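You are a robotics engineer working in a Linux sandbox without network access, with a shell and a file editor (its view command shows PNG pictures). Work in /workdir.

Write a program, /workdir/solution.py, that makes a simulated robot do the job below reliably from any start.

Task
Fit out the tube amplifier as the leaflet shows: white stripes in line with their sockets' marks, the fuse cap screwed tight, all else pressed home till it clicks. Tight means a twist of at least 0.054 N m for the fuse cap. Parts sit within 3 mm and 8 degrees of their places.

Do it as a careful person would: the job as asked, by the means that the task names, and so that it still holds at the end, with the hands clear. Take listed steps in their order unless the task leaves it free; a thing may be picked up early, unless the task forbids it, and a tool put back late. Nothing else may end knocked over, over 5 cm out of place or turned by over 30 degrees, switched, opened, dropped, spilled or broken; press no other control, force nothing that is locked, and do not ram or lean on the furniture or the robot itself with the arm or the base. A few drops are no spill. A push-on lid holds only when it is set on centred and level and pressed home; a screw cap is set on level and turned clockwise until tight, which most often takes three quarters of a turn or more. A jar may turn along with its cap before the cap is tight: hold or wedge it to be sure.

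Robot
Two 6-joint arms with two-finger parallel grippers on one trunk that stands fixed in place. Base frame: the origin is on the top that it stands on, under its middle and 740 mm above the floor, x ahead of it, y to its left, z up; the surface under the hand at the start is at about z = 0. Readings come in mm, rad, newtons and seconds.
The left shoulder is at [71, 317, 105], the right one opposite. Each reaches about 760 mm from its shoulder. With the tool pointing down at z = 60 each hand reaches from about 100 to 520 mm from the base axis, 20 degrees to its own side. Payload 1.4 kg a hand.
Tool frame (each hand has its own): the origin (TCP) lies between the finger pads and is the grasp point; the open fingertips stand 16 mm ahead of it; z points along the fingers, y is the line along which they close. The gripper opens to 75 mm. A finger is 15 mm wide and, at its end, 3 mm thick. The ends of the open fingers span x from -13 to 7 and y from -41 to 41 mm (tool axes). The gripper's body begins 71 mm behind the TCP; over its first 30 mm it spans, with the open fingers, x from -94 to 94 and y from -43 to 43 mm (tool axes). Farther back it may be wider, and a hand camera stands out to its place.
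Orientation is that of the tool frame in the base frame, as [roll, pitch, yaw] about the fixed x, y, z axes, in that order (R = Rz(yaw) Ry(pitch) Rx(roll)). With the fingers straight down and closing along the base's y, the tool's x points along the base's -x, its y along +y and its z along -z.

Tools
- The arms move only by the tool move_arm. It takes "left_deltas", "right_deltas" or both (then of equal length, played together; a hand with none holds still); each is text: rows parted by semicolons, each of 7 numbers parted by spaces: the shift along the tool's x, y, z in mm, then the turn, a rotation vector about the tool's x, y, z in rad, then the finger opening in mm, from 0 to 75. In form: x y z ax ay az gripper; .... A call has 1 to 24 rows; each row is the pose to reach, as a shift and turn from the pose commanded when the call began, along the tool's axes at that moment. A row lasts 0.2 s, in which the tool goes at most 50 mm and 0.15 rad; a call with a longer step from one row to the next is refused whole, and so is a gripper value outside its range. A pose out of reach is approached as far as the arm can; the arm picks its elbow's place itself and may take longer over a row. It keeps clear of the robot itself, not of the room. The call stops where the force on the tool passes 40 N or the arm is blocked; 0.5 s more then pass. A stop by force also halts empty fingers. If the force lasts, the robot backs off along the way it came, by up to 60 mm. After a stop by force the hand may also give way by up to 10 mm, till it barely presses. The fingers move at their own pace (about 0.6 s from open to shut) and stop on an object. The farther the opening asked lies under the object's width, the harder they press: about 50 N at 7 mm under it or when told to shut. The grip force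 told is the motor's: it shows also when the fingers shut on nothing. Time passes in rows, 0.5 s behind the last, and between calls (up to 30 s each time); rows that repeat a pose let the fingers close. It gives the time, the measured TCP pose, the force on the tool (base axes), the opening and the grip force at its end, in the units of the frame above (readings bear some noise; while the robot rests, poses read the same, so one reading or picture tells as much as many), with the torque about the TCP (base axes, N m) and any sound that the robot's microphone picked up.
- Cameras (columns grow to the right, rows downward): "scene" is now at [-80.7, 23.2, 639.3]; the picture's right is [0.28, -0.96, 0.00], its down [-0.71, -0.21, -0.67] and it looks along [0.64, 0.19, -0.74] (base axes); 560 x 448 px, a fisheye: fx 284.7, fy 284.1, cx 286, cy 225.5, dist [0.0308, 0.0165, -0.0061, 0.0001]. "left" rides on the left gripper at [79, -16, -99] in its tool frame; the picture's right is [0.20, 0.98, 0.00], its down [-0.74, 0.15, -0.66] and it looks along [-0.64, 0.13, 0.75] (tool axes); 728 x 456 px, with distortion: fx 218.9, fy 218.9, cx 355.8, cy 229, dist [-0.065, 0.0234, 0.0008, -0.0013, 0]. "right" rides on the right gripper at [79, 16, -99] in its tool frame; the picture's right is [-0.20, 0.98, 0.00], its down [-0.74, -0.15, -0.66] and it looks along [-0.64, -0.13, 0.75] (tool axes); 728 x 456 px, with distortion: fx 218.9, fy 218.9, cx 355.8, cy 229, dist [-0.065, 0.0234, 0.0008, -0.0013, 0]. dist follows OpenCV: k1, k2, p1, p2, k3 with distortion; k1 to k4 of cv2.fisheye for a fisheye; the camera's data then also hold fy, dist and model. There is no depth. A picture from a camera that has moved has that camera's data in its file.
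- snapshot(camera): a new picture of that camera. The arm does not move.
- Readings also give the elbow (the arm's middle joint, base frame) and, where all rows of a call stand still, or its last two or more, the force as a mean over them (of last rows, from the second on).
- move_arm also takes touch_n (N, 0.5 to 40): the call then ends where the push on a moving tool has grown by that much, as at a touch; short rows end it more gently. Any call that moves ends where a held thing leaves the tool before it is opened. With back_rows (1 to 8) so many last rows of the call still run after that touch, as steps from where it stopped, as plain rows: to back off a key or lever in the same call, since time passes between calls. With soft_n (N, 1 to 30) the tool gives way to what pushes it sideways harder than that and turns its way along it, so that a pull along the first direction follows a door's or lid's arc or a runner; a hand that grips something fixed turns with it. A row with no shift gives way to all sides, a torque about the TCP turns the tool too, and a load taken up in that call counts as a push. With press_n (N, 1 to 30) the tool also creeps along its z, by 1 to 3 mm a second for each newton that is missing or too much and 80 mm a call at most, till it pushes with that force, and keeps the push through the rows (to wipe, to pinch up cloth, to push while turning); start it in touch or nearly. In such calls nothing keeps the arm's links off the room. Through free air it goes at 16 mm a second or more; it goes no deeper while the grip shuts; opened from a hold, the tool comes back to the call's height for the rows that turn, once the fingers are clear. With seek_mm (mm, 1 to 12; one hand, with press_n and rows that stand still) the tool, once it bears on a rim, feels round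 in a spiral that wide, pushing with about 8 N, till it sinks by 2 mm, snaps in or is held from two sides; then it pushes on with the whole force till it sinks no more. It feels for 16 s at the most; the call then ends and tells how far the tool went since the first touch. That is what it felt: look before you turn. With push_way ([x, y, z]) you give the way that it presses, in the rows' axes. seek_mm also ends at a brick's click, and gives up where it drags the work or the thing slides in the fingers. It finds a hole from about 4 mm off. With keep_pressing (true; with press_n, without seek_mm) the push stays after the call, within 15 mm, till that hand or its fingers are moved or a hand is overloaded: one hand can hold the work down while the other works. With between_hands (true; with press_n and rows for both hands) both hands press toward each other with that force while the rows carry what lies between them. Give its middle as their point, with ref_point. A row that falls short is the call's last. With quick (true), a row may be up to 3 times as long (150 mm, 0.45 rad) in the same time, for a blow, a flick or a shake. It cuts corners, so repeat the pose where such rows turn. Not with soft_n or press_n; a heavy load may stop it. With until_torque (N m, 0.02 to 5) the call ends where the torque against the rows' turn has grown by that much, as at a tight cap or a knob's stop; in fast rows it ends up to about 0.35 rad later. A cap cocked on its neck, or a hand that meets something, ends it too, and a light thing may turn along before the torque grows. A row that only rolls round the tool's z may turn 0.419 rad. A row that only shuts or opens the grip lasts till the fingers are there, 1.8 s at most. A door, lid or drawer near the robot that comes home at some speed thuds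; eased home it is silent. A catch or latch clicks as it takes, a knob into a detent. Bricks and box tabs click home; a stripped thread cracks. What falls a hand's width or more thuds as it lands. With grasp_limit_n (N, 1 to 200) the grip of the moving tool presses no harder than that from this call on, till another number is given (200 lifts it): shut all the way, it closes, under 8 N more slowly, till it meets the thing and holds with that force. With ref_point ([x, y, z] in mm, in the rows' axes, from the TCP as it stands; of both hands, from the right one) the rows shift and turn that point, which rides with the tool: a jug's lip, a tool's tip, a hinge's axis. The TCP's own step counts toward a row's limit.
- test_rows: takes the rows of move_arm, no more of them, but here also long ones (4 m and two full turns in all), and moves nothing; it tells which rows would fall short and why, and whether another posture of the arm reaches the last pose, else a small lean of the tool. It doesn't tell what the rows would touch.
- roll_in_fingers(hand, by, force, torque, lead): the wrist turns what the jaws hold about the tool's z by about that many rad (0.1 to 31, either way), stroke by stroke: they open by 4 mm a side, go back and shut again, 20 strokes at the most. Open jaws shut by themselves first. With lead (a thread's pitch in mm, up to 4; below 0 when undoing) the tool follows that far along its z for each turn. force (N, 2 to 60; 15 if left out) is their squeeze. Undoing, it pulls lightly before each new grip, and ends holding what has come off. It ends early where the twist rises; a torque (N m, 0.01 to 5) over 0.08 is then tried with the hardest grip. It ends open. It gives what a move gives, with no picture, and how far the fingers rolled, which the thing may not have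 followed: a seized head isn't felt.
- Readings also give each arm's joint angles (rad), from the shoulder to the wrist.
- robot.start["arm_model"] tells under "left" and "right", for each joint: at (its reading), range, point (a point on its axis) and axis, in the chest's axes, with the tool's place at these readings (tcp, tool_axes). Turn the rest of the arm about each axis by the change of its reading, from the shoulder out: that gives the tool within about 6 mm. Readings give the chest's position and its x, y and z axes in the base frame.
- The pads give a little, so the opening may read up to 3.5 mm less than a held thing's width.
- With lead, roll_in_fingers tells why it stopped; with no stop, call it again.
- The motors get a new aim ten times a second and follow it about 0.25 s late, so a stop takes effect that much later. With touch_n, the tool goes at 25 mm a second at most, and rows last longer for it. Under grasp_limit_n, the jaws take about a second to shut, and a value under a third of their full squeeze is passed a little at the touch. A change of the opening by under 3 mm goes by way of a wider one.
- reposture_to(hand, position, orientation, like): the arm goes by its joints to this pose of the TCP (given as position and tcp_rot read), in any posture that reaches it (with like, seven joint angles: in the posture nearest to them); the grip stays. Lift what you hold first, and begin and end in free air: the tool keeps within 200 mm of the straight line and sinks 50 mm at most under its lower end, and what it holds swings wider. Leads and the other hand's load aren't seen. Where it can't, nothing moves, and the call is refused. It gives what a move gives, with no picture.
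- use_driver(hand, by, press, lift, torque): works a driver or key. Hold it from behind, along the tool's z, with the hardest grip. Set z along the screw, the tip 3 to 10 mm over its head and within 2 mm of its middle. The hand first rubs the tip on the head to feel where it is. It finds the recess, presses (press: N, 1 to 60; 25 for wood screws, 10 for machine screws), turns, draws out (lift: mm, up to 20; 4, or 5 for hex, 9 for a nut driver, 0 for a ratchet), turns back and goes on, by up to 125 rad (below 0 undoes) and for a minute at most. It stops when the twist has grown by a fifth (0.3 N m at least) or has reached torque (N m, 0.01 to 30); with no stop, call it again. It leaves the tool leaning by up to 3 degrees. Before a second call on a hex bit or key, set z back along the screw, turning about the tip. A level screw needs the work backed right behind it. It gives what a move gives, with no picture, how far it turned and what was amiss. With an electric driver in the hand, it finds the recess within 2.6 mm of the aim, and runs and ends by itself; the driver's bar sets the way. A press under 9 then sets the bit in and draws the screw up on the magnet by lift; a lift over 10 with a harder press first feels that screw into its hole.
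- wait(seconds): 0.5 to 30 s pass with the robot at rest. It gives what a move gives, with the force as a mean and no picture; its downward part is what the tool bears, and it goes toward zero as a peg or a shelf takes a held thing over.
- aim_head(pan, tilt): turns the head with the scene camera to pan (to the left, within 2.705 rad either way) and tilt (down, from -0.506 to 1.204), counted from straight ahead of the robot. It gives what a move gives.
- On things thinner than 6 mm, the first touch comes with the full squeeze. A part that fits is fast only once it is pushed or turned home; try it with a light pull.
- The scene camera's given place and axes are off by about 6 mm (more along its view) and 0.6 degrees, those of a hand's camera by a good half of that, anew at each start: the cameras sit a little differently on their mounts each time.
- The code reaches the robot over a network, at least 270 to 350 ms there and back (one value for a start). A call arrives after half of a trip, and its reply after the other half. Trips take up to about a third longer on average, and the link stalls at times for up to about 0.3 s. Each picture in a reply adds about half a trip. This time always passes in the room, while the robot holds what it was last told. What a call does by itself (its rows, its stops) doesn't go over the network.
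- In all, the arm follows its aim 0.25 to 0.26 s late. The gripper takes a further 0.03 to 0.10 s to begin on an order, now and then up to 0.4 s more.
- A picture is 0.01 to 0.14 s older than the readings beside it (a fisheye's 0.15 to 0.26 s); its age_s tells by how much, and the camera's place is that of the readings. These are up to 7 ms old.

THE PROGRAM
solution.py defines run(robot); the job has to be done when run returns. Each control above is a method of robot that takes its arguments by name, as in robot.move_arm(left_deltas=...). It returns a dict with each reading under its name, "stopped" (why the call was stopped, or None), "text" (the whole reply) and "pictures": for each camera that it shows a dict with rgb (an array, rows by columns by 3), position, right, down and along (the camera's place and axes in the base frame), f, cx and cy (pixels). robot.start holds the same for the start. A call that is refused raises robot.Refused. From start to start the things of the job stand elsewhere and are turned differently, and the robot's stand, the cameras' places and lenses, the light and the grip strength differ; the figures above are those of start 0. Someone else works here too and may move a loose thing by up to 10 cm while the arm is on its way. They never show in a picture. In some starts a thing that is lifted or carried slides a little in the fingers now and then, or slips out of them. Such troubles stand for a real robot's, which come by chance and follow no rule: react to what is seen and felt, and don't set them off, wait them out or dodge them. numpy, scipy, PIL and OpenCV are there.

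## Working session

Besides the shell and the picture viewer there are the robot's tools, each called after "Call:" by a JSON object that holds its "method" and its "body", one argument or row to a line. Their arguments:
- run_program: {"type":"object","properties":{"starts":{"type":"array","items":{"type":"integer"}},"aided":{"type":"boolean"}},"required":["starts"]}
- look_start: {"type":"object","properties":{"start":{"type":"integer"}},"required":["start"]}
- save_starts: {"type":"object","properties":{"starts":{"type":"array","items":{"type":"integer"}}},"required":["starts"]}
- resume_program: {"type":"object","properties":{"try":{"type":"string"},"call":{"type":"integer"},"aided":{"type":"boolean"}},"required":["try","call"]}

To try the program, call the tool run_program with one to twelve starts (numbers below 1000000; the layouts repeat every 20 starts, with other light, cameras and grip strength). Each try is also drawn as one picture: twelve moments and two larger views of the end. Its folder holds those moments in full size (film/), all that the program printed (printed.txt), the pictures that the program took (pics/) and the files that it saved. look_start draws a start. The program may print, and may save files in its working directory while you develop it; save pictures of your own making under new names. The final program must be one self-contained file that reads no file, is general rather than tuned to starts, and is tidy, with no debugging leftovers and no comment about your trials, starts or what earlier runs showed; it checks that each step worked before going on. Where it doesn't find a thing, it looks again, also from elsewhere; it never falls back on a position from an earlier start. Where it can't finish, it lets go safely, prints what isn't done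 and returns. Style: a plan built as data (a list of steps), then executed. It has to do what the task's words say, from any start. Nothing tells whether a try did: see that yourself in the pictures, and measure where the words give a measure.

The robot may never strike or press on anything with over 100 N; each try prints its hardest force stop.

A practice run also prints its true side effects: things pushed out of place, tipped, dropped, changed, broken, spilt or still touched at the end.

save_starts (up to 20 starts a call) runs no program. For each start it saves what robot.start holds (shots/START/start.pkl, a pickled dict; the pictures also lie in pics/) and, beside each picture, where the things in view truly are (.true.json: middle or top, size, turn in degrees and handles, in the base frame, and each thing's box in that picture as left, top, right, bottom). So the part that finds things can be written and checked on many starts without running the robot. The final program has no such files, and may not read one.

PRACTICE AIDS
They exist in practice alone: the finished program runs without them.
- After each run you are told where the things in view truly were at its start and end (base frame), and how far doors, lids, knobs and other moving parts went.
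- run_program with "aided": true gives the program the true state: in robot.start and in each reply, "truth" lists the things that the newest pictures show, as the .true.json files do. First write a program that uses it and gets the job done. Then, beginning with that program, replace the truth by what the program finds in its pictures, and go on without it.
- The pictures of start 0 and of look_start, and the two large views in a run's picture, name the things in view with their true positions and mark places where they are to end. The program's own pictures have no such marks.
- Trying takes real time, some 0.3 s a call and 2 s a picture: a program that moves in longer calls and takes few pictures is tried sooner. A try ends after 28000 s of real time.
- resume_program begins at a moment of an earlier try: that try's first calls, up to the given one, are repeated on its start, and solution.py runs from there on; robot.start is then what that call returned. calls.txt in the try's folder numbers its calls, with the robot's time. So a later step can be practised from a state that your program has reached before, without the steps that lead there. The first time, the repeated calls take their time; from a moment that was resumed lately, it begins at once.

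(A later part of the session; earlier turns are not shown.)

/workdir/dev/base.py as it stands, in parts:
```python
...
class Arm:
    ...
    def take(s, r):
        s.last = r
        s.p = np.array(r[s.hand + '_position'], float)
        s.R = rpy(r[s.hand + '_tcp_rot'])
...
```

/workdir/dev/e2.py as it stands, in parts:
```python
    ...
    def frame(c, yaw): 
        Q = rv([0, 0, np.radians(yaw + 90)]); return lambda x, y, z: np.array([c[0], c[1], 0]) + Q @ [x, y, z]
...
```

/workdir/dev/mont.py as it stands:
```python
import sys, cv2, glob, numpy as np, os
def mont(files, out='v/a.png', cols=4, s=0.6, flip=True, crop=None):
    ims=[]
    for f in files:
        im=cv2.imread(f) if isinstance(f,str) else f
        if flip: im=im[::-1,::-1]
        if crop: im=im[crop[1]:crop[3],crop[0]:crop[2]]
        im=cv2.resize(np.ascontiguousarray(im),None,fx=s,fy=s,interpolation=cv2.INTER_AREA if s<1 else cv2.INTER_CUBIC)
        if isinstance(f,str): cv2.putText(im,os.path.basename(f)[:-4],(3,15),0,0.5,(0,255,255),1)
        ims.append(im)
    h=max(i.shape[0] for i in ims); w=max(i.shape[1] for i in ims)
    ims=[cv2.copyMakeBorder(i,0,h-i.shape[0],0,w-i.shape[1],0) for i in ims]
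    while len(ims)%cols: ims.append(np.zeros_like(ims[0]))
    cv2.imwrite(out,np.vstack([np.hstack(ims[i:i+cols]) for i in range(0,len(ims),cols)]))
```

```bash
mkdir -p /workdir/src; cd /workdir; cat > src/a_geometry.py <<'EOF'
import cv2
import numpy as np
from scipy.spatial.transform import Rotation

cv2.setNumThreads(1)
UP = np.array([0., 0., 1.])


# ---------------------------------------------------------------- poses (4 x 4, mm)

def turn(vector):
    return cv2.Rodrigues(np.asarray(vector, float))[0]


def turn_vector(matrix):
    return Rotation.from_matrix(matrix[:3, :3]).as_rotvec()


def pose(place=(0, 0, 0), axes=None):
    result = np.eye(4)
    result[:3, 3] = place
    if axes is not None:
        result[:3, :3] = axes
    return result


def flat_pose(x, y, z=0., yaw=0.):
    return pose((x, y, z), turn((0, 0, yaw)))


def inverse(T):
    return pose(-T[:3, :3].T @ T[:3, 3], T[:3, :3].T)


def apply(T, points):
    return np.asarray(points, float) @ T[:3, :3].T + T[:3, 3]


def nudge(step):
    """The pose for a small step: a shift (mm) and a turn (rad)."""
    return pose(step[:3], turn(step[3:]))


def step_of(T):
    return np.r_[T[:3, 3], turn_vector(T)]


def yaw_of(T):
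    return np.arctan2(T[1, 0] - T[0, 1], T[0, 0] + T[1, 1])


def tilt_of(T):
    return np.arccos(np.clip(T[2, 2], -1, 1))


def wrap(angle):
    return (angle + np.pi) % (2 * np.pi) - np.pi


def unit(v):
    return v / (np.linalg.norm(v, axis=-1, keepdims=True) + 1e-12)


def spread(mm, degrees):
    """Standard deviations of a step, from numbers or triples."""
    return np.r_[np.broadcast_to(mm, 3), np.radians(np.broadcast_to(degrees, 3))]


# ---------------------------------------------------------------- solids

class Round:
    """A body of revolution about an upright axis.

    profile: (radius, height) from bottom to top; rings: circles that show as edges;
    ridges: circles that show as thin bright lines; clear: it hides nothing (glass).
    """

    def __init__(self, profile, rings=(), ridges=(), at=(0, 0), clear=False, sides=True):
        self.profile = np.array(profile, float)
        self.circles = [(r, z, 0) for r, z in rings] + [(r, z, 1) for r, z in ridges]
        self.at = np.array([at[0], at[1], 0.])
        self.clear, self.sides = clear, sides

    def edges(self, eye, gap):
        """Points, tangents and kinds of the edges seen from eye."""
        eye = eye - self.at
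        out = []
        for r, z, kind in self.circles:
            a = np.linspace(0, 2 * np.pi, max(10, int(6.3 * round(r) / gap)), endpoint=False)
            c, s = np.cos(a), np.sin(a)
            out.append(np.c_[r * c, r * s, z + 0 * a, -s, c, 0 * a, kind + 0 * a])
        far, towards = np.hypot(eye[0], eye[1]) + 1e-9, np.arctan2(eye[1], eye[0])
        for (r0, z0), (r1, z1) in zip(self.profile, self.profile[1:] if self.sides else []):
            count = int(round(np.hypot(r1 - r0, z1 - z0)) / gap)
            if z1 - z0 < .5 or count == 0:
                continue
            slope = (r1 - r0) / (z1 - z0)
            cosine = (r0 + slope * (eye[2] - z0)) / far
            if abs(cosine) > .97:
                continue
            t = (np.arange(count) + .5) / count
            for side in (-1, 1):
                a = towards + side * np.arccos(cosine)
                r, c, s = r0 + t * (r1 - r0), np.cos(a), np.sin(a)
                way = np.tile(unit(np.array([slope * c, slope * s, 1])), (count, 1))
                out.append(np.c_[r * c, r * s, z0 + t * (z1 - z0), way, 0 * t])
        out = np.vstack(out) if out else np.zeros((0, 7))
        out[:, :3] += self.at
        return out

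    def hides(self, eye, points, margin):
        """Which points lie behind this solid, made larger by margin."""
        eye, d = eye - self.at, eye - points
        p = points - self.at
        hidden = np.zeros(len(p), bool)
        dz = np.where(np.abs(d[:, 2]) < 1e-6, 1e-6, d[:, 2])
        for (r0, z0), (r1, z1) in zip(self.profile, self.profile[1:]):
            if z1 - z0 < .5:
                continue
            k = (r1 - r0) / (z1 - z0)
            ta, tb = (z0 - margin - p[:, 2]) / dz, (z1 + margin - p[:, 2]) / dz
            lo, hi = np.maximum(np.minimum(ta, tb), 0), np.minimum(np.maximum(ta, tb), 1)
            r = r0 + margin + k * (p[:, 2] - z0)
            a = d[:, 0] ** 2 + d[:, 1] ** 2 - (k * dz) ** 2
            b = p[:, 0] * d[:, 0] + p[:, 1] * d[:, 1] - r * k * dz
            c = p[:, 0] ** 2 + p[:, 1] ** 2 - r ** 2
            for t in (lo, hi, np.clip(-b / np.where(a > 1e-9, a, 1e-9), lo, hi)):
                hidden |= (lo < hi) & (a * t * t + 2 * b * t + c < 0)
        return hidden

    def distance(self, points):
        """How far points lie outside the cylinder that holds this solid."""
        p = points - self.at
        side = np.hypot(p[..., 0], p[..., 1]) - self.profile[:, 0].max()
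        ends = np.maximum(self.profile[0, 1] - p[..., 2], p[..., 2] - self.profile[-1, 1])
        return np.hypot(np.maximum(side, 0), np.maximum(ends, 0)) + np.minimum(np.maximum(side, ends), 0)


class Block:
    """An upright box; shows names the edges to use: t(op), b(ottom), u(pright)."""

    clear = False

    def __init__(self, xs, ys, zs, shows='tu'):
        self.lo, self.hi = np.array([xs, ys, zs], float).T
        self.shows = shows

    def edges(self, eye, gap):
        out, ends = [np.zeros((0, 7))], (self.lo, self.hi)
        for axis in range(3):
            i, j = [k for k in range(3) if k != axis]
            count = int(round(self.hi[axis] - self.lo[axis]) / (1.5 * gap))
            for a in (0, 1):
                for b in (0, 1):
                    if count and ('u' if axis == 2 else 'bt'[b]) in self.shows:
                        rows = np.zeros((count, 7))
                        t = (np.arange(count) + .5) / count
                        rows[:, axis] = self.lo[axis] + t * (self.hi[axis] - self.lo[axis])
                        rows[:, i], rows[:, j], rows[:, 3 + axis] = ends[a][i], ends[b][j], 1
                        out.append(rows)
        return np.vstack(out)

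    def hides(self, eye, points, margin):
        d = eye - points
        d = np.where(np.abs(d) < 1e-6, 1e-6, d)
        ta, tb = (self.lo - margin - points) / d, (self.hi + margin - points) / d
        return np.maximum(np.minimum(ta, tb).max(1), 0) < np.minimum(np.maximum(ta, tb).min(1), 1)

    def distance(self, points):
        d = np.maximum(self.lo - points, points - self.hi)
        return np.linalg.norm(np.maximum(d, 0), axis=-1) + np.minimum(d.max(-1), 0)


def seen_edges(shown, blockers, eye, gap=2.):
    """The edges of the shown (pose, solids) pairs that neither they nor the blockers hide.

    Returns rows of point, tangent, kind and the index of the pair.
    """
    rows = []
    for index, (T, solids) in enumerate(shown):
        local_eye = apply(inverse(T), eye)
        e = np.vstack([s.edges(local_eye, gap) for s in solids])
        rows.append(np.c_[apply(T, e[:, :3]), e[:, 3:6] @ T[:3, :3].T, e[:, 6], np.full(len(e), index)])
    rows = np.vstack(rows)
    for pairs, margin in ((shown, -.25), (blockers, 1.5)):
        for T, solids in pairs:
            back = inverse(T)
            local_eye, points = apply(back, eye), apply(back, rows[:, :3])
            hidden = np.zeros(len(rows), bool)
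            for s in solids:
                if margin > 0 or not s.clear:
                    hidden |= s.hides(local_eye, points, margin)
            rows = rows[~hidden]
    return rows


EOF
cat > src/b_vision.py <<'EOF'
# ---------------------------------------------------------------- pictures

class Picture:
    """A picture with its lens; all points are in the camera's frame."""

    WAYS = 8

    def __init__(self, data):
        self.rgb = data['rgb']
        self.height, self.width = self.rgb.shape[:2]
        self.focal = np.array([data['f'], data.get('fy', data['f'])])
        self.centre = np.array([data['cx'], data['cy']])
        self.dist = np.array(data['dist'], float)
        self.fisheye = data['model'] == 'fisheye'
        u, _, vt = np.linalg.svd(np.array([data['right'], data['down'], data['along']]).T)
        self.told = pose(data['position'], u @ vt)
        self.smooth = cv2.GaussianBlur(self.rgb.astype(np.float32), (0, 0), .7)
        self.covered = np.zeros((self.height, self.width), np.uint8)
        self.edge_distances = None

    def project(self, points):
        xy = points[..., :2] / np.maximum(points[..., 2:], 1.)
        k, r2 = self.dist, np.minimum((xy ** 2).sum(-1, keepdims=True), 400 if self.fisheye else 6)
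        if self.fisheye:
            r = np.sqrt(r2) + 1e-9
            t = np.arctan(r)
            bent = xy * t * (1 + k[0] * t ** 2 + k[1] * t ** 4 + k[2] * t ** 6 + k[3] * t ** 8) / r
        else:
            skew = k[[3, 2]]
            bent = xy * (1 + k[0] * r2 + k[1] * r2 ** 2 + k[4] * r2 ** 3 + 2 * xy @ skew[:, None]) + r2 * skew
        return bent * self.focal + self.centre

    def rays(self, pixels):
        matrix = np.array([[self.focal[0], 0, self.centre[0]], [0, self.focal[1], self.centre[1]], [0, 0, 1]])
        pixels = np.asarray(pixels, float).reshape(-1, 1, 2)
        if self.fisheye:
            xy = cv2.fisheye.undistortPoints(pixels, matrix, self.dist)
        else:
            xy = cv2.undistortPointsIter(pixels, matrix, self.dist, None, None, (3, 40, 1e-9))
        return unit(np.c_[xy.reshape(-1, 2), np.ones(len(xy))])

    def cover(self, points, margin):
        """Marks the hull of these points as hidden."""
        t = np.linspace(0, 1, 5)[:, None, None, None]
        between = (points[:, None] * t + points[None] * (1 - t)).reshape(-1, 3)
        hull = cv2.convexHull(self.project(between).round().astype(np.int32))
        cv2.fillConvexPoly(self.covered, hull, 1)
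        cv2.polylines(self.covered, [hull], True, 1, 2 * margin + 1)

    def open_at(self, pixels, border=5):
        u, v = np.rint(pixels).astype(int).T
        inside = (u >= border) & (u < self.width - border) & (v >= border) & (v < self.height - border)
        return inside & (self.covered[v.clip(0, self.height - 1), u.clip(0, self.width - 1)] == 0)

    def colours(self, pixels):
        pixels = np.asarray(pixels, np.float32)
        grid = pixels.reshape(-1, pixels.shape[-2], 2)
        found = cv2.remap(self.smooth, grid[..., 0], grid[..., 1], cv2.INTER_CUBIC, borderMode=cv2.BORDER_REPLICATE)
        return found.reshape(pixels.shape[:-1] + (3,))

    def nearness(self, sigma):
        """For each edge direction, a map that is high near such an edge and about nought in clutter."""
        if self.edge_distances is None:
            gx, gy = (cv2.Sobel(self.smooth, cv2.CV_32F, a, 1 - a) for a in (1, 0))
            best = np.argmax(gx ** 2 + gy ** 2, axis=2)[..., None]
            gx, gy = (np.take_along_axis(g, best, 2)[..., 0] for g in (gx, gy))
            edge = cv2.Canny(gx.astype(np.int16), gy.astype(np.int16), 18, 36, L2gradient=True) > 0
            way = np.arctan2(gy, gx) * self.WAYS / np.pi
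            self.edge_distances = []
            for k in range(self.WAYS):
                alike = np.abs((way - k + self.WAYS / 2) % self.WAYS - self.WAYS / 2) < .9
                self.edge_distances.append(cv2.distanceTransform(np.uint8(~(edge & alike)), cv2.DIST_L2, 3))
        maps = []
        for distance in self.edge_distances:
            near = np.exp(-.5 * (distance / sigma) ** 2)
            near -= .7 * cv2.blur(near, (int(8 * sigma) + 13,) * 2)
            near[self.covered > 0] = .1
            near[[0, -1]], near[:, [0, -1]] = .1, .1
            maps.append(near)
        return np.array(maps)

    def peaks(self, pixels, normals, kinds, reach):
        """Offsets and strengths of the three best edges (or bright lines) across each point."""
        s = np.arange(-reach - 1.5, reach + 1.6, .5)
        along = normals[:, ::-1] * (1, -1)
        line = pixels[:, None] + s[None, :, None] * normals[:, None]
        colour = sum(self.colours(line + t * along[:, None]) for t in (-1, 0, 1)) / 3
        slope = np.linalg.norm(colour[:, 3:-1] - colour[:, 1:-3], axis=2)
        ridge = np.maximum((2 * colour[:, 2:-2] - colour[:, 4:] - colour[:, :-4]).sum(2), 0)
        value = np.where(kinds[:, None] > 0, ridge, slope)
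        left, mid, right = value[:, :-2], value[:, 1:-1], value[:, 2:]
        offsets = s[3:-3] + .25 * (left - right) / np.minimum(left - 2 * mid + right, -1e-6)
        strength = np.where((mid >= left) & (mid > right), mid, 0)
        order = np.argsort(-strength, axis=1)[:, :3]
        strength = np.take_along_axis(strength, order, 1)
        return np.where(strength > 0, np.take_along_axis(offsets, order, 1), 99.), strength


class Outline:
    """Edges of a model in a picture; the model's pose in the camera is view."""

    def __init__(self, picture, view, rows, masked=True):
        self.picture, self.view = picture, view
        points = apply(view, rows[:, :3])
        keep = points[:, 2] > 25
        if masked:
            keep &= picture.open_at(picture.project(points))
        self.rows = rows[keep]
        self.place(view)

    def place(self, view):
        """Works out pixels, normals, and how the pixels move with a step of the model."""
        self.view, project, p = view, self.picture.project, self.rows[:, :3]
        self.pixels = project(apply(view, p))
        slopes = np.stack([project(apply(view, p + .1 * e)) - self.pixels for e in np.eye(3)], 2) / .1
        self.normals = unit(np.einsum('nij,nj->ni', slopes, self.rows[:, 3:6]))[:, ::-1] * (1, -1)
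        self.moves = np.concatenate([slopes, np.cross(p[:, None], slopes)], 2)

    def scores(self, steps, maps, most=400):
        """How well the edges lie on the picture's after each of these steps."""
        pick = np.unique(np.linspace(0, len(self.rows) - 1, min(most, len(self.rows))).astype(int))
        ways = np.rint(np.arctan2(self.normals[pick, 1], self.normals[pick, 0]) * len(maps) / np.pi)
        at = self.pixels[pick].ravel() + steps @ self.moves[pick].reshape(-1, 6).T
        u = np.rint(at[:, 0::2]).astype(int).clip(0, maps.shape[2] - 1)
        v = np.rint(at[:, 1::2]).astype(int).clip(0, maps.shape[1] - 1)
        return maps[ways.astype(int) % len(maps), v, u].mean(1)

    def match(self, reach):
        """Finds the picture's edges near the model's; returns them as offsets along the normals."""
        offsets, strength = self.picture.peaks(self.pixels, self.normals, self.rows[:, 6], reach)
        trust = strength ** 2 / (strength ** 2 + 7. ** 2) * (strength / (strength[:, :1] + 1e-6))
        return offsets, trust


def weigh(offsets, trust, sigma):
    """Chooses each point's likeliest edge: its offset and its weight."""
    weight = trust * np.exp(-.5 * (offsets / sigma) ** 2)
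    best = np.argmax(weight, axis=1)[:, None]
    return np.take_along_axis(offsets, best, 1)[:, 0], np.take_along_axis(weight, best, 1)[:, 0]


def search(picture, view, edges_at, root, sigmas=(6., 3.5, 2.), count=2500):
    """Looks for the best pose among view @ nudge(root @ z), z standard normal."""
    rng = np.random.default_rng(0)
    outline = Outline(picture, view, edges_at(view))
    if len(outline.rows) < 12:
        return view
    z = rng.standard_normal((2 * count, root.shape[1]))
    z[0] = 0
    moves = (outline.moves @ root).reshape(-1, root.shape[1])
    shape = np.linalg.inv(np.linalg.cholesky(2 * moves.T @ moves / len(moves) + 4 * np.eye(root.shape[1])))
    for sigma in sigmas:
        maps = picture.nearness(sigma)
        for jitter in (1.2, .6, .3):
            value = outline.scores(z @ root.T, maps) - .002 * (z ** 2).sum(1)
            best = z[np.argsort(-value)[:count // 40]]
            z = np.repeat(best, 20, axis=0)
            z = np.vstack([best, z + jitter * sigma * rng.standard_normal(z.shape) @ shape])
    return view @ nudge(root @ best[0])


class Fit:
    """A model's pose in the camera, refined from start, with prior view @ nudge(root @ z) for z standard normal."""

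    NOISE = 1.

    def __init__(self, picture, view, edges_at, root, start=None, sigmas=(2.5, 1.5, 1., .7), masked=True):
        self.view = view if start is None else start
        self.support, self.count, self.root = 0., 0, root
        z = np.linalg.lstsq(root, step_of(inverse(view) @ self.view), rcond=None)[0]
        outline = None
        for stage, sigma in enumerate(sigmas):
            if outline is None or stage == len(sigmas) - 2:
                outline = Outline(picture, self.view, edges_at(self.view), masked)
            if len(outline.rows) < 6:
                return
            outline.place(self.view)
            offsets, trust = outline.match(2 * sigma + 1.5)
            slopes = np.einsum('ni,nij->nj', outline.normals, outline.moves) @ root / self.NOISE
            change = np.zeros(len(z))
            for _ in range(5):
                moved = slopes @ change * self.NOISE
                offset, weight = weigh(offsets - moved[:, None], trust, sigma)
                normal = slopes.T @ (slopes * weight[:, None]) + np.eye(len(z))
                change = np.linalg.solve(normal, slopes.T @ (weight * (offset + moved)) / self.NOISE - z)
            z = z + change
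            self.view = self.view @ nudge(root @ change)
        self.root = root @ np.linalg.cholesky(np.linalg.inv(normal))
        self.outline, self.weight, self.offset = outline, weight, offset
        self.support, self.count, self.surprise = weight.mean(), len(weight), np.linalg.norm(z)


def carried(T, root):
    """Re-expresses steps taken in frame T as steps of the frame that T is given in."""
    R, p = T[:3, :3], T[:3, 3]
    turns = R @ root[3:]
    return np.vstack([R @ root[:3] + np.cross(p, turns.T).T, turns])


EOF
cat > dev/tools.py <<'EOF'
import pickle, glob, json, sys, os, time
for f in ['a_geometry','b_vision']: exec(open(f'/workdir/src/{f}.py').read())
exec(open('/workdir/dev/mont.py').read())
np.set_printoptions(precision=2,suppress=True,linewidth=200)
def toolpose(r,h): return pose(r[h+'_position'],Rotation.from_euler('xyz',r[h+'_tcp_rot']).as_matrix())
def draw(pic, outlines, s=3, box=None, flip=True, gamma=.8):
    im=np.clip((pic.rgb[...,::-1]/255.)**gamma*255,0,255).astype(np.uint8)
    if box is None:
        P=np.vstack([o[0] for o in outlines]); box=(max(0,int(P[:,0].min())-10),max(0,int(P[:,1].min())-10),min(pic.width,int(P[:,0].max())+10),min(pic.height,int(P[:,1].max())+10))
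    im=cv2.resize(im[box[1]:box[3],box[0]:box[2]],None,fx=s,fy=s,interpolation=cv2.INTER_CUBIC)
    for P,w in outlines:
        w=np.ones(len(P)) if w is None else w
        for p,ww in zip(P,w):
            q=((p-box[:2]+.5)*s-.5)*16
            cv2.circle(im,(int(q[0]),int(q[1])),14,(0,255,0) if ww>.35 else (255,0,255),-1,cv2.LINE_AA,4)
    return np.ascontiguousarray(im[::-1,::-1]) if flip else im
FINGER=np.array([(6,0,17),(-8,0,17),(6,2.5,17),(-8,2.5,17),(7,7.5,-11),(-28,7.5,-11),(8,0,-55),(8,25,-54),(-60,25,-54),(8,25,-70),(8,0,-70),(-80,0,-70),(-80,25,-70)],float)
def cover_hand(pic,cam,g,margin=7):
    back=inverse(cam)
    for s in (1,-1): pic.cover(apply(back,(FINGER+[0,g/2,0])*[1,s,1]),margin)
    pic.cover(apply(back,np.array([(x,y,z) for x in (8,-94) for y in (-48,48) for z in (-66,-100)],float)),margin)
def views(run):
    L=pickle.load(open(f'/workdir/runs/{run}/log.pkl','rb')); out=[]
    for i,e in enumerate(L):
        r=e[4]
        if r.get('pictures') and e[1] in r['pictures']:
            j=i
            while e[1]+'_position' not in L[j][4]: j-=1
            m=L[j][4]; pic=Picture(r['pictures'][e[1]]); pic.tool=toolpose(m,e[1]); pic.g=m[e[1]+'_grip_width']; pic.hand=e[1]; pic.tag=e[0]; pic.truth=r.get('truth'); pic.m=m
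            pic.cam=inverse(pic.tool)@pic.told
            cover_hand(pic,pic.cam,pic.g); out.append(pic)
    return out
EOF
cat > dev/ba1.py <<'EOF'
exec(open('dev/tools.py').read())
P0=dict(H=50,hx=85,hy=140,fx=-60,fy=110,fr=8,fh=18,fi=3.5,px=-60,py=45,pr=9.5,ph=8,pi=5.5,k1x=-60,k1y=-20,k2x=-60,k2y=-80,kr=3,kh=15,
 s1x=-6,s1y=114,s2x=-6,s2y=62,s3x=-6,s3y=10,sr=12.3,sh=14,srr=11.6,o1x=-2,o1y=-44,o2x=-10,o2y=-106,o3x=54,o3y=28,o4x=54,o4y=-28,orr=16,oh=12,oi=4.8,
 t1x0=43,t1x1=73,t1y0=75,t1y1=131,t1h=108,t2x0=43,t2x1=73,t2y0=-131,t2y1=-77,t2h=100)
def chassis(p):
    g=type('P',(),p); H=g.H
    S=[Block((-g.hx,g.hx),(-g.hy,g.hy),(0,H),'t'),
       Round([(g.fr,H),(g.fr,H+g.fh)],[(g.fr,H),(g.fr,H+g.fh),(g.fi,H+g.fh)],at=(g.fx,g.fy)),
       Round([(g.pr,H),(g.pr,H+g.ph)],[(g.pr,H),(g.pr,H+g.ph),(g.pi,H+g.ph)],at=(g.px,g.py))]
    for k in '12': S.append(Round([(g.kr,H+3),(g.kr,H+g.kh)],[(g.kr,H+g.kh)],at=(p[f'k{k}x'],p[f'k{k}y'])))
    for k in '123': S.append(Round([(g.sr,H),(g.sr,H+g.sh)],[(g.sr,H)],[(g.srr,H+g.sh)],at=(p[f's{k}x'],p[f's{k}y'])))
    for k in '1234': S.append(Round([(g.orr,H),(g.orr,H+g.oh)],[(g.orr,H),(g.orr,H+g.oh),(g.oi,H+g.oh)],at=(p[f'o{k}x'],p[f'o{k}y'])))
    for k in '12':
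        t=lambda n:p[f't{k}{n}']
        S.append(Block((t('x0'),t('x1')),(t('y0'),t('y1')),(H,t('h')),'tub'))
        S.append(Block((t('x0')-10,t('x1')+10),(t('y0')+6,t('y1')-6),(H+3,t('h')-5),''))
    return S
if __name__=='__main__':
    V=[v for v in views('004_start7') if v.tag=='C']
    T=flat_pose(331,179,0,np.radians(4)); S=chassis(P0); ims=[]
    for v in V:
        t0=time.time()
        view=inverse(v.told)@T
        ed=lambda vw: seen_edges([(np.eye(4),S)],[],inverse(vw)[:3,3])
        root=carried(inverse(T)@v.tool@pose((-30,0,-80)),np.diag(spread(6,3)))
        s=search(v,view,ed,root); t1=time.time()
        f=Fit(v,view,ed,root,s)
        d=step_of(inverse(v.tool)@T@inverse(f.view)@inverse(v.cam))
        print(v.hand,f.count,round(f.support,2),d[:3],np.degrees(d[3:]),round(t1-t0,2),round(time.time()-t1,2))
        v.fit=f.view
        ims.append(draw(v,[(f.outline.pixels,f.weight)],1,(0,0,728,330)))
    pickle.dump([v.fit for v in V],open('/tmp/cviews.pkl','wb'))
    mont(ims,'v/a.png',3,.85,flip=False)
EOF
python3 dev/ba1.py
```

```text
left 1133 0.5 [ -7.89  -6.09 -10.78] [0.17 2.9  0.41] 0.23 0.04
left 875 0.43 [-1.81 -2.84 -6.27] [ 1.11  1.11 -0.3 ] 0.21 0.03
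left 792 0.45 [-5.88 -1.13 -7.93] [0.71 3.22 1.16] 0.19 0.03
left 837 0.43 [-6.31  2.87 -4.17] [ 1.39  2.35 -0.1 ] 0.19 0.03
left 960 0.38 [-5.27  3.86 -6.64] [1.17 2.93 1.71] 0.18 0.03
left 1154 0.38 [-3.81  6.98 -7.09] [2.65 2.03 1.  ] 0.22 0.04
left 1038 0.37 [-6.12  2.61 -3.09] [0.55 1.69 0.54] 0.2 0.04
left 935 0.43 [-8.53  3.12 -2.58] [4.17 4.07 1.33] 0.19 0.03
left 968 0.43 [-7.05  3.45 -7.92] [5.41 2.67 0.83] 0.27 0.03
left 954 0.42 [-7.53  0.22 -6.54] [-1.75  2.46  0.59] 0.2 0.03
left 1101 0.37 [-3.55  0.63 -7.55] [0.67 2.22 0.63] 0.19 0.04
right 1020 0.46 [-0.01  5.76 -0.8 ] [ 1.23 -2.4  -6.63] 0.19 0.03
right 962 0.44 [-3.68  5.19 -2.13] [ 2.51 -0.54 -6.07] 0.19 0.04
right 1071 0.49 [-6.89  7.86 -1.64] [ 2.78 -0.68 -6.57] 0.19 0.03
right 941 0.38 [-5.83  8.69 -0.46] [ 2.08 -1.04 -6.92] 0.18 0.03
```

View /workdir/v/a.png

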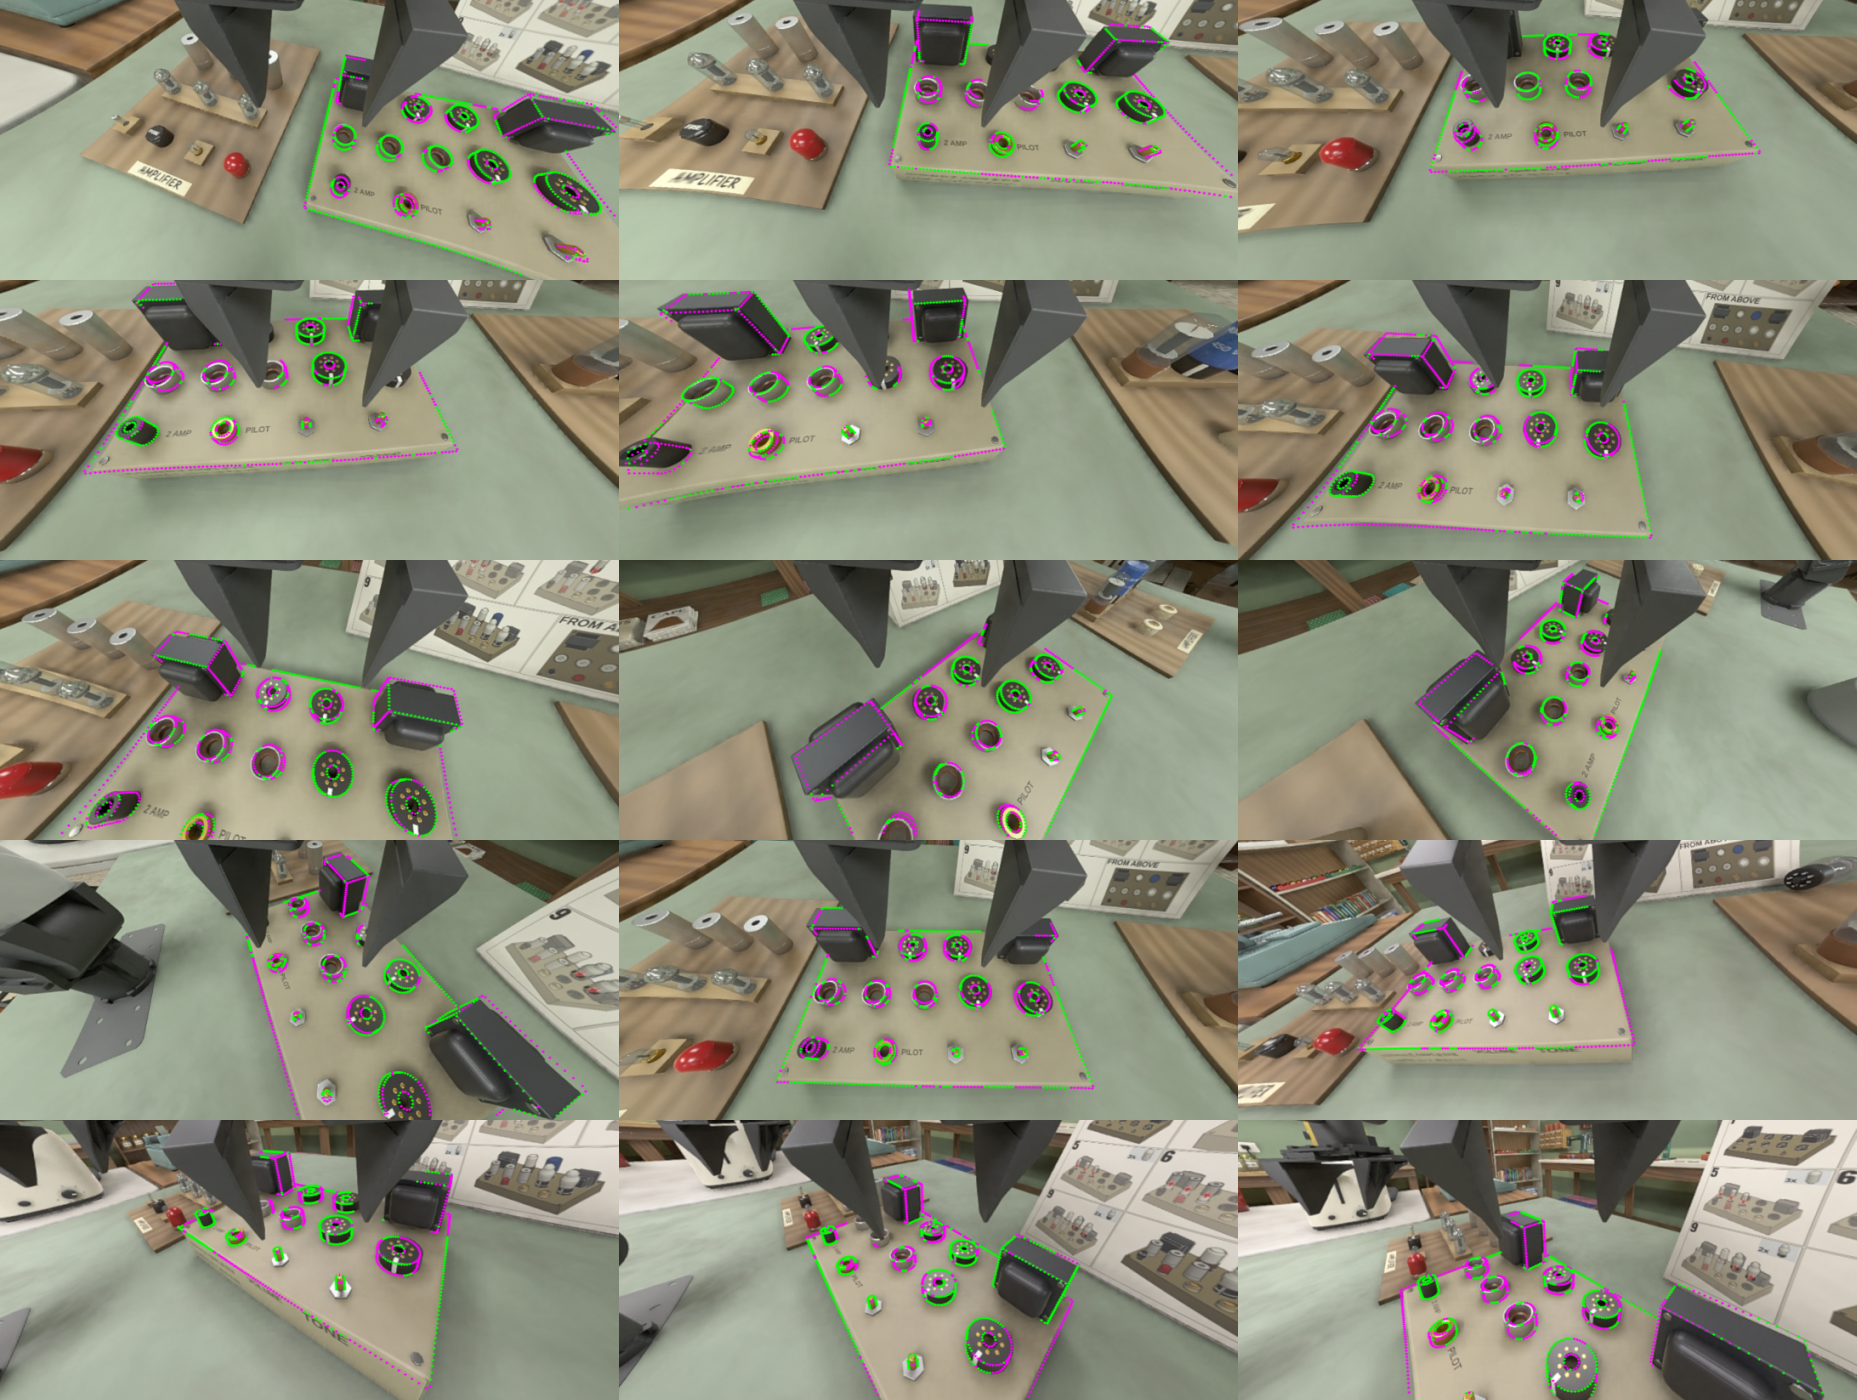

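```bash
cd /workdir; cat > dev/ba.py <<'EOF'
def all_edges(S,eye,gap): return np.vstack([s.edges(eye,gap) for s in S])
def visible(S,eye,rows):
    h=np.zeros(len(rows),bool)
    for s in S:
        if not s.clear: h|=s.hides(eye,rows[:,:3],-.25)
    return ~h
def bundle(model,P,V,fixed=(),sigmas=(3,3,2,2,1.5,1.2,1,.8,.7,.7),gap=1.5,prior=3.,tight={},posew=1e-3):
    P={k:v+0.0137 for k,v in P.items()}; P0=dict(P)
    keys=[k for k in P if k not in fixed]; n=len(keys)
    for sigma in sigmas:
        S=model(P); Sd=[model({**P,k:P[k]+1e-4}) for k in keys]; data=[]
        for i,v in enumerate(V):
            eye=inverse(v.fit)[:3,3]; rows=all_edges(S,eye,gap); ok=visible(S,eye,rows)
            pc=apply(v.fit,rows[:,:3]); ok&=(pc[:,2]>25)&v.open_at(v.project(pc))
            o=Outline(v,v.fit,np.c_[rows[ok],np.zeros(ok.sum())],masked=False)
            sl=np.einsum('ni,nij->nj',o.normals,o.moves)
            J=np.zeros((ok.sum(),n+6*len(V))); J[:,n+6*i:n+6*i+6]=sl
            for j,s in enumerate(Sd):
                r2=all_edges(s,eye,gap)
                if len(r2)==len(rows): J[:,j]=((r2[ok,:3]-rows[ok,:3])/1e-4*sl[:,:3]).sum(1)
            off,tr=o.match(2*sigma+1.5); data.append((J,off,tr)); v.outline=o
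        J,off,tr=[np.vstack(x) for x in zip(*data)]
        w0=np.r_[[1/tight.get(k,prior)**2 for k in keys],np.tile([posew]*3+[posew*1e3]*3,len(V))]
        x0=np.r_[[P[k]-P0[k] for k in keys],np.zeros(6*len(V))]; x=np.zeros(J.shape[1])
        for _ in range(4):
            m=J@x; e,w=weigh(off-m[:,None],tr,sigma); N=J.T@(J*w[:,None])+np.diag(w0)
            x=np.linalg.solve(N,J.T@(w*(e+m))-w0*x0)
        for j,k in enumerate(keys): P[k]+=x[j]
        a=0
        for i,v in enumerate(V):
            v.fit=v.fit@nudge(x[n+6*i:n+6*i+6]); b=a+len(data[i][0]); v.w=w[a:b]; v.outline.place(v.fit); a=b
    sd=np.sqrt(np.diag(np.linalg.inv(N)))
    print('support',w.mean().round(3),'rms',np.sqrt((w*e*e).sum()/w.sum()).round(3))
    print(', '.join(f'{k}={P[k]:.2f}' for k in P))
    print('weak:',{k:round(float(sd[j]),1) for j,k in enumerate(keys) if sd[j]>.3})
    return P
EOF
cat > dev/ba2.py <<'EOF'
__name__='x'; exec(open('dev/ba1.py').read()); exec(open('dev/ba.py').read())
V=[v for v in views('004_start7') if v.tag=='C']
for v,f in zip(V,pickle.load(open('/tmp/cviews.pkl','rb'))): v.fit=f
P=bundle(chassis,P0,V,fixed=('H','hy'),sigmas=(4,4,3,3,2,2,1.5,1.2,1,.8,.7,.7))
pickle.dump((P,[v.fit for v in V]),open('/tmp/c2.pkl','wb'))
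T=flat_pose(331,179,0,np.radians(4))
for v in V:
    d=step_of(inverse(v.tool)@T@inverse(v.fit)@inverse(v.cam)); print(v.hand,v.w.mean().round(2),d[:3],np.degrees(d[3:]),v.m[v.hand+'_joint angles'])
mont([draw(V[i],[(V[i].outline.pixels,V[i].w)],3.5,b) for i,b in [(10,(170,30,570,280)),(14,(120,0,520,250))]],'v/a.png',1,1,flip=False)
EOF
time python3 dev/ba2.py
```

```text
support 0.731 rms 0.331
H=50.01, hx=84.20, hy=140.01, fx=-60.31, fy=111.49, fr=7.82, fh=20.16, fi=4.69, px=-60.61, py=45.52, pr=5.10, ph=8.73, pi=5.12, k1x=-60.50, k1y=-20.27, k2x=-60.63, k2y=-80.68, kr=2.84, kh=15.49, s1x=-8.86, s1y=116.45, s2x=-8.96, s2y=63.76, s3x=-9.05, s3y=11.13, sr=12.61, sh=13.68, srr=11.90, o1x=-2.98, o1y=-45.33, o2x=-11.24, o2y=-108.84, o3x=54.79, o3y=30.42, o4x=54.55, o4y=-30.23, orr=16.46, oh=11.16, oi=5.85, t1x0=42.06, t1x1=68.15, t1y0=74.26, t1y1=134.29, t1h=112.08, t2x0=41.47, t2x1=67.61, t2y0=-134.04, t2y1=-80.03, t2h=99.10
weak: {}
left 0.71 [-3.41 -1.84 -7.92] [1.55 1.82 0.56] [-0.115, 0.017, 0.0, 1.712, 1.419, 1.567, 0.005]
left 0.74 [-3.12 -1.61 -6.95] [1.55 1.9  0.67] [0.072, -0.056, 0.0, 1.969, 1.227, 1.567, 0.007]
left 0.72 [-2.55 -0.47 -6.77] [0.92 2.13 0.62] [0.34, 0.007, 0.0, 1.936, 1.196, 1.566, 0.169]
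left 0.74 [-3.29  0.9  -5.79] [0.49 2.11 0.72] [0.532, 0.164, 0.0, 1.766, 1.204, 1.562, 0.335]
left 0.77 [-4.44  2.05 -4.73] [-0.01  2.21  0.72] [0.686, 0.319, 0.0, 1.578, 1.241, 1.566, 0.442]
left 0.75 [-4.41  0.63 -5.29] [-0.01  2.13  0.75] [0.52, 0.374, 0.0, 1.335, 1.424, 1.569, 0.438]
left 0.69 [-5.48  0.68 -5.87] [0.27 2.26 0.82] [0.346, 0.466, 0.0, 1.208, 1.464, 1.569, 0.442]
left 0.7 [-2.4  -0.44 -5.3 ] [2.43 1.23 0.69] [0.337, 0.384, 0.0, 1.312, 1.45, 1.573, -0.525]
left 0.71 [-2.15 -2.02 -5.81] [2.44 0.44 0.77] [0.339, 0.122, 0.0, 1.658, 1.365, 1.573, -0.782]
left 0.74 [-4.31 -0.15 -6.28] [-1.51  1.61  0.95] [0.319, 0.017, 0.0, 1.772, 1.353, 1.573, 1.339]
left 0.72 [-3.48  0.27 -6.58] [0.63 2.09 0.7 ] [0.382, 0.255, 0.0, 1.438, 1.447, 1.573, 0.269]
right 0.79 [ 2.35  3.54 -2.93] [ 0.67 -2.22 -5.82] [0.935, 0.457, 0.0, 1.246, 1.086, 1.546, 0.724]
right 0.75 [-1.34  4.35 -1.88] [ 1.8  -1.58 -5.67] [1.035, 0.644, 0.0, 1.063, 1.08, 1.56, 0.279]
right 0.69 [-4.16  6.09 -2.94] [ 2.25 -1.16 -5.86] [1.007, 0.935, 0.0, 0.368, 1.482, 1.569, 0.0]
right 0.75 [-4.16  7.53 -2.76] [ 1.8  -0.97 -6.  ] [1.004, 0.888, 0.0, 0.492, 1.197, 1.567, 0.003]
real	0m20.969s
user	0m22.321s
sys	0m0.329s
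```

View /workdir/v/a.png

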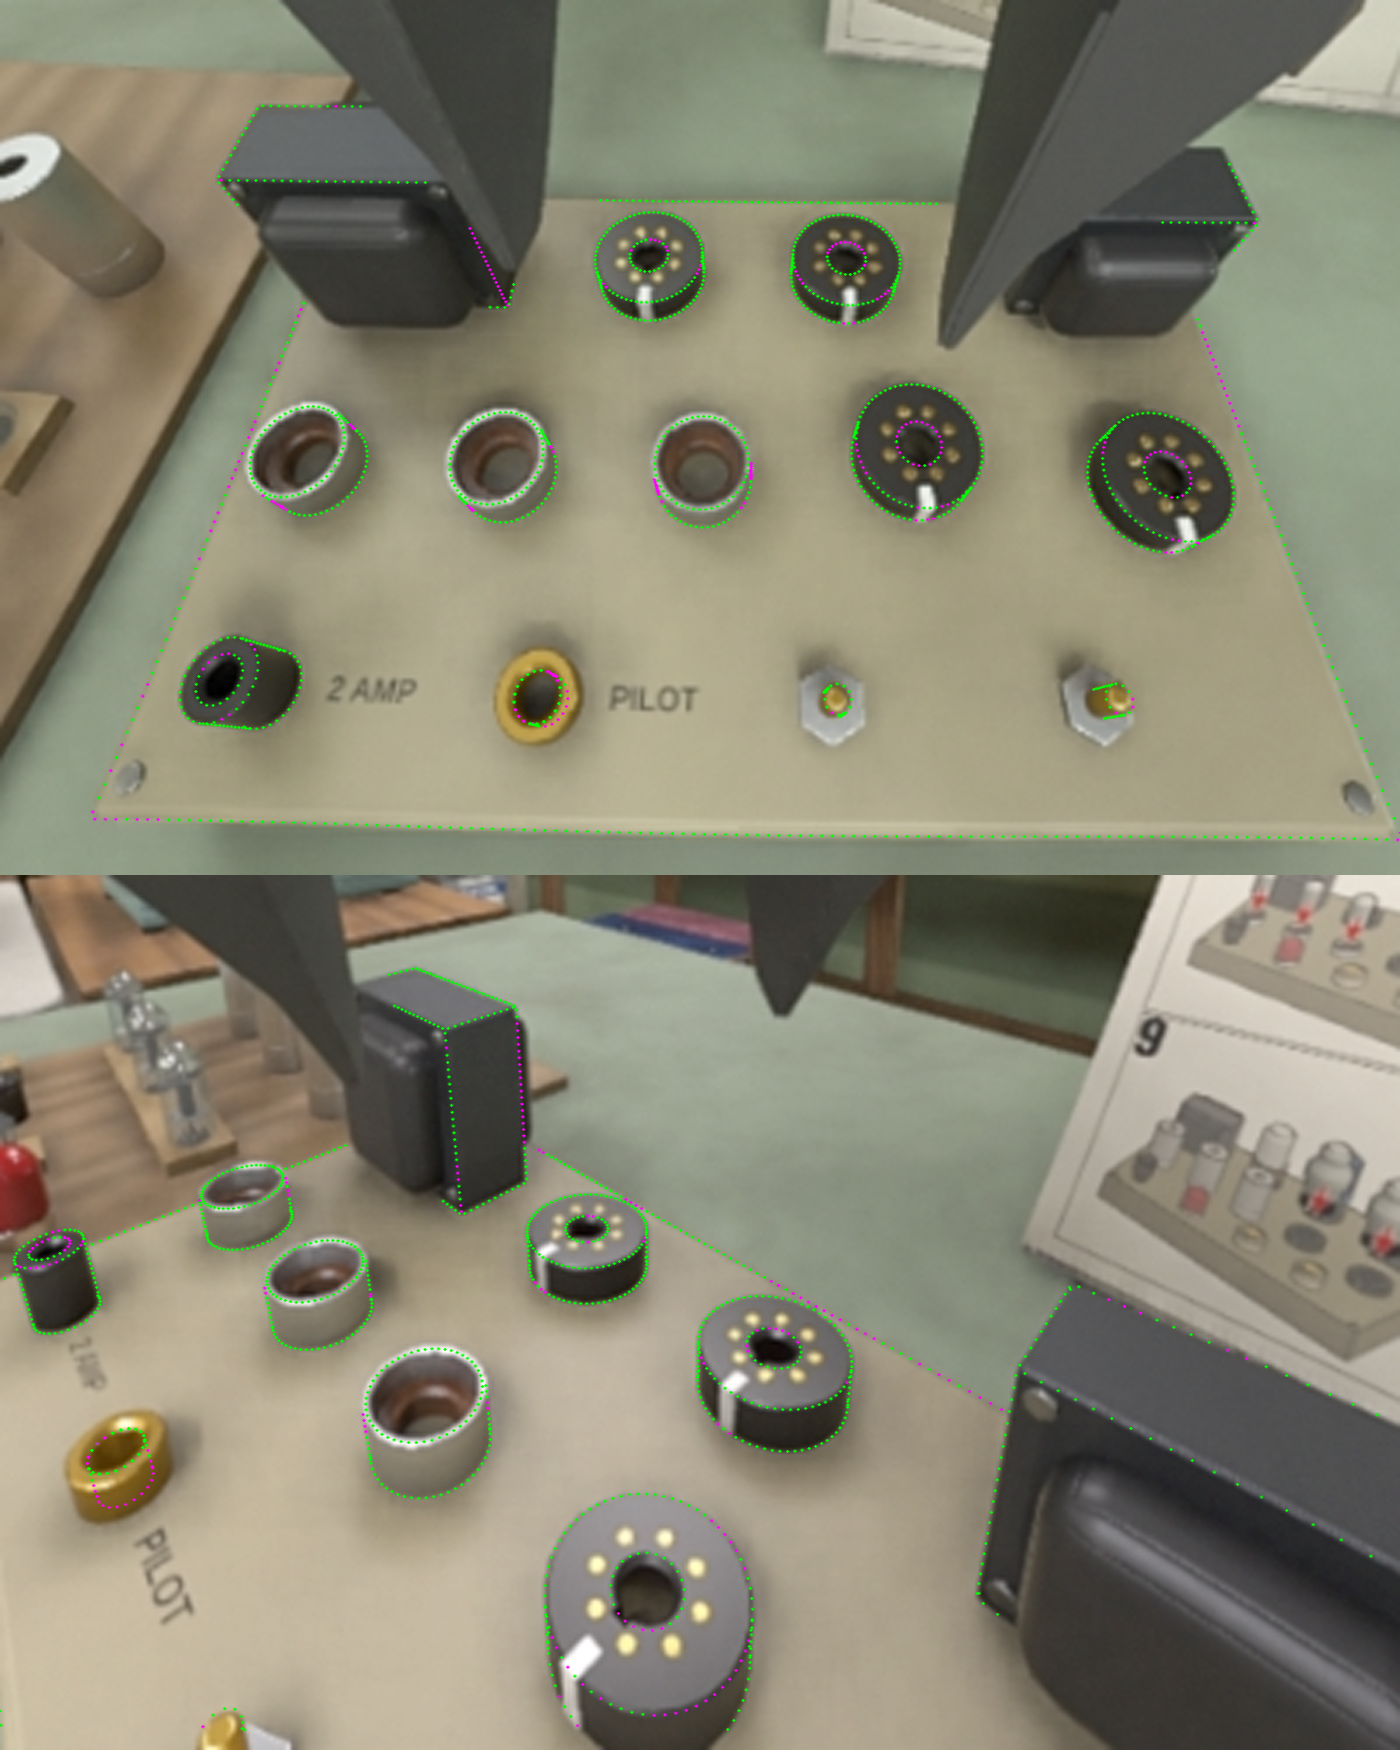

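```bash
cd /workdir; python3 -c "
exec(open('dev/mont.py').read())
p='runs/004_start7/pics/'
def c(n,b,s=4): return cv2.resize(cv2.imread(p+n+'.png')[::-1,::-1][b[1]:b[3],b[0]:b[2]].copy(),None,fx=s,fy=s,interpolation=cv2.INTER_CUBIC)
mont([c('007_left',(200,100,620,420),2.2),c('031_left',(0,100,330,400),2.35),c('085_right',(220,110,700,420),1.95),c('090_right',(260,150,700,456),2.0)],'v/a.png',2,1,flip=False)
"; python3 - <<'EOF'
import json,numpy as np
# part places in tray frames, averaged over starts
A={};B={}
for s in range(20):
    th=[]
    for c in ['scene','left','right']: th+=json.load(open(f'/workdir/shots/{s}/pics/000_{c}.true.json'))['things']
    th={(t['name'],tuple(t['centre'])):t for t in th}.values()
    g=lambda n:sorted([np.array(t['centre'][:2]) for t in th if t['name']==n],key=lambda p:-p[1])
    f,d=g('glass fuse')[0],g('pilot dome')[0]; o=(f+d)/2; ey=(f-d)/np.linalg.norm(f-d); ex=np.array([ey[1],-ey[0]])
    for n in ['glass fuse','fuse cap','pilot bulb','pilot dome','small tube','tube shield']:
        for i,p in enumerate(g(n)): A.setdefault((n,i),[]).append([(p-o)@ex,(p-o)@ey])
    a=np.radians([t['yaw'] for t in th if 'knob' in t['name']][0]+90); ex=np.array([np.cos(a),np.sin(a)]); ey=np.array([-ex[1],ex[0]]); o2=np.mean(g('round control knob'),0)
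    for n in ['round control knob','rectifier tube','can capacitor','output tube']:
        for i,p in enumerate(g(n)): B.setdefault((n,i),[]).append([(p-o2)@ex,(p-o2)@ey])
    print(s,o,round(np.degrees(np.arctan2(d[0]-f[0],f[1]-d[1]))),o2,round(np.degrees(a)),end=' | ')
print()
for D in (A,B):
    for k,v in D.items(): print(k,np.mean(v,0).round(1),np.std(v,0).round(1))
EOF
```

```text
0 [268. 493.] -3 [ 268.  -229.5] -8 | 1 [221.  496.5] -11 [ 213. -234.] 1 | 2 [202.5 480. ] 1 [ 211.5 -233. ] 1 | 3 [266. 491.] -2 [ 269.5 -231. ] 1 | 4 [261.5 493. ] 3 [ 264.5 -217.5] -5 | 5 [258.5 487. ] 4 [ 256.5 -229. ] -3 | 6 [260. 440.] 0 [ 257.  -297.5] -4 | 7 [251. 493.] 1 [ 250.5 -244. ] -4 | 8 [212.5 494. ] -3 [ 209. -211.] -6 | 9 [209. 485.] 1 [ 221.5 -218. ] -6 | 10 [210. 490.] 0 [ 214.5 -256. ] 1 | 11 [212.5 478.5] 3 [ 222.5 -224.5] 5 | 12 [260. 490.] 0 [ 273.5 -252. ] 4 | 13 [260. 440.] 0 [ 259.5 -292. ] -2 | 14 [260. 490.] 0 [ 254. -240.] -8 | 15 [260. 490.] 0 [ 271.5 -239. ] 2 | 16 [260. 490.] 0 [ 264. -229.] 3 | 17 [207. 484.] 3 [ 215. -257.] -1 | 18 [210. 490.] 0 [ 213.  -212.5] -8 | 19 [260. 490.] 0 [ 278.5 -223. ] 0 | 
('glass fuse', 0) [-0. 90.] [0.  0.1]
('fuse cap', 0) [ 0.1 30. ] [0.2 0.1]
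('pilot bulb', 0) [ -0. -30.] [0.3 0.1]
('pilot dome', 0) [  0. -90.] [0.  0.1]
('small tube', 0) [70. 70.] [0.2 0.2]
('small tube', 1) [70. -0.] [0.2 0.2]
('small tube', 2) [ 70. -70.] [0.2 0.2]
('tube shield', 0) [140.1  70. ] [0.2 0.3]
('tube shield', 1) [140.  -0.] [0.2 0.3]
('tube shield', 2) [140.1 -70.1] [0.2 0.3]
('round control knob', 0) [ 0.1 40. ] [0.3 0.2]
('round control knob', 1) [ -0.1 -40. ] [0.3 0.2]
('rectifier tube', 0) [85.1 84.9] [0.6 0.5]
('can capacitor', 0) [85.1 24.8] [0.4 0.6]
('output tube', 0) [ 84.9 -30.1] [0.3 0.5]
('output tube', 1) [ 84.5 -85.2] [0.6 0.6]
```

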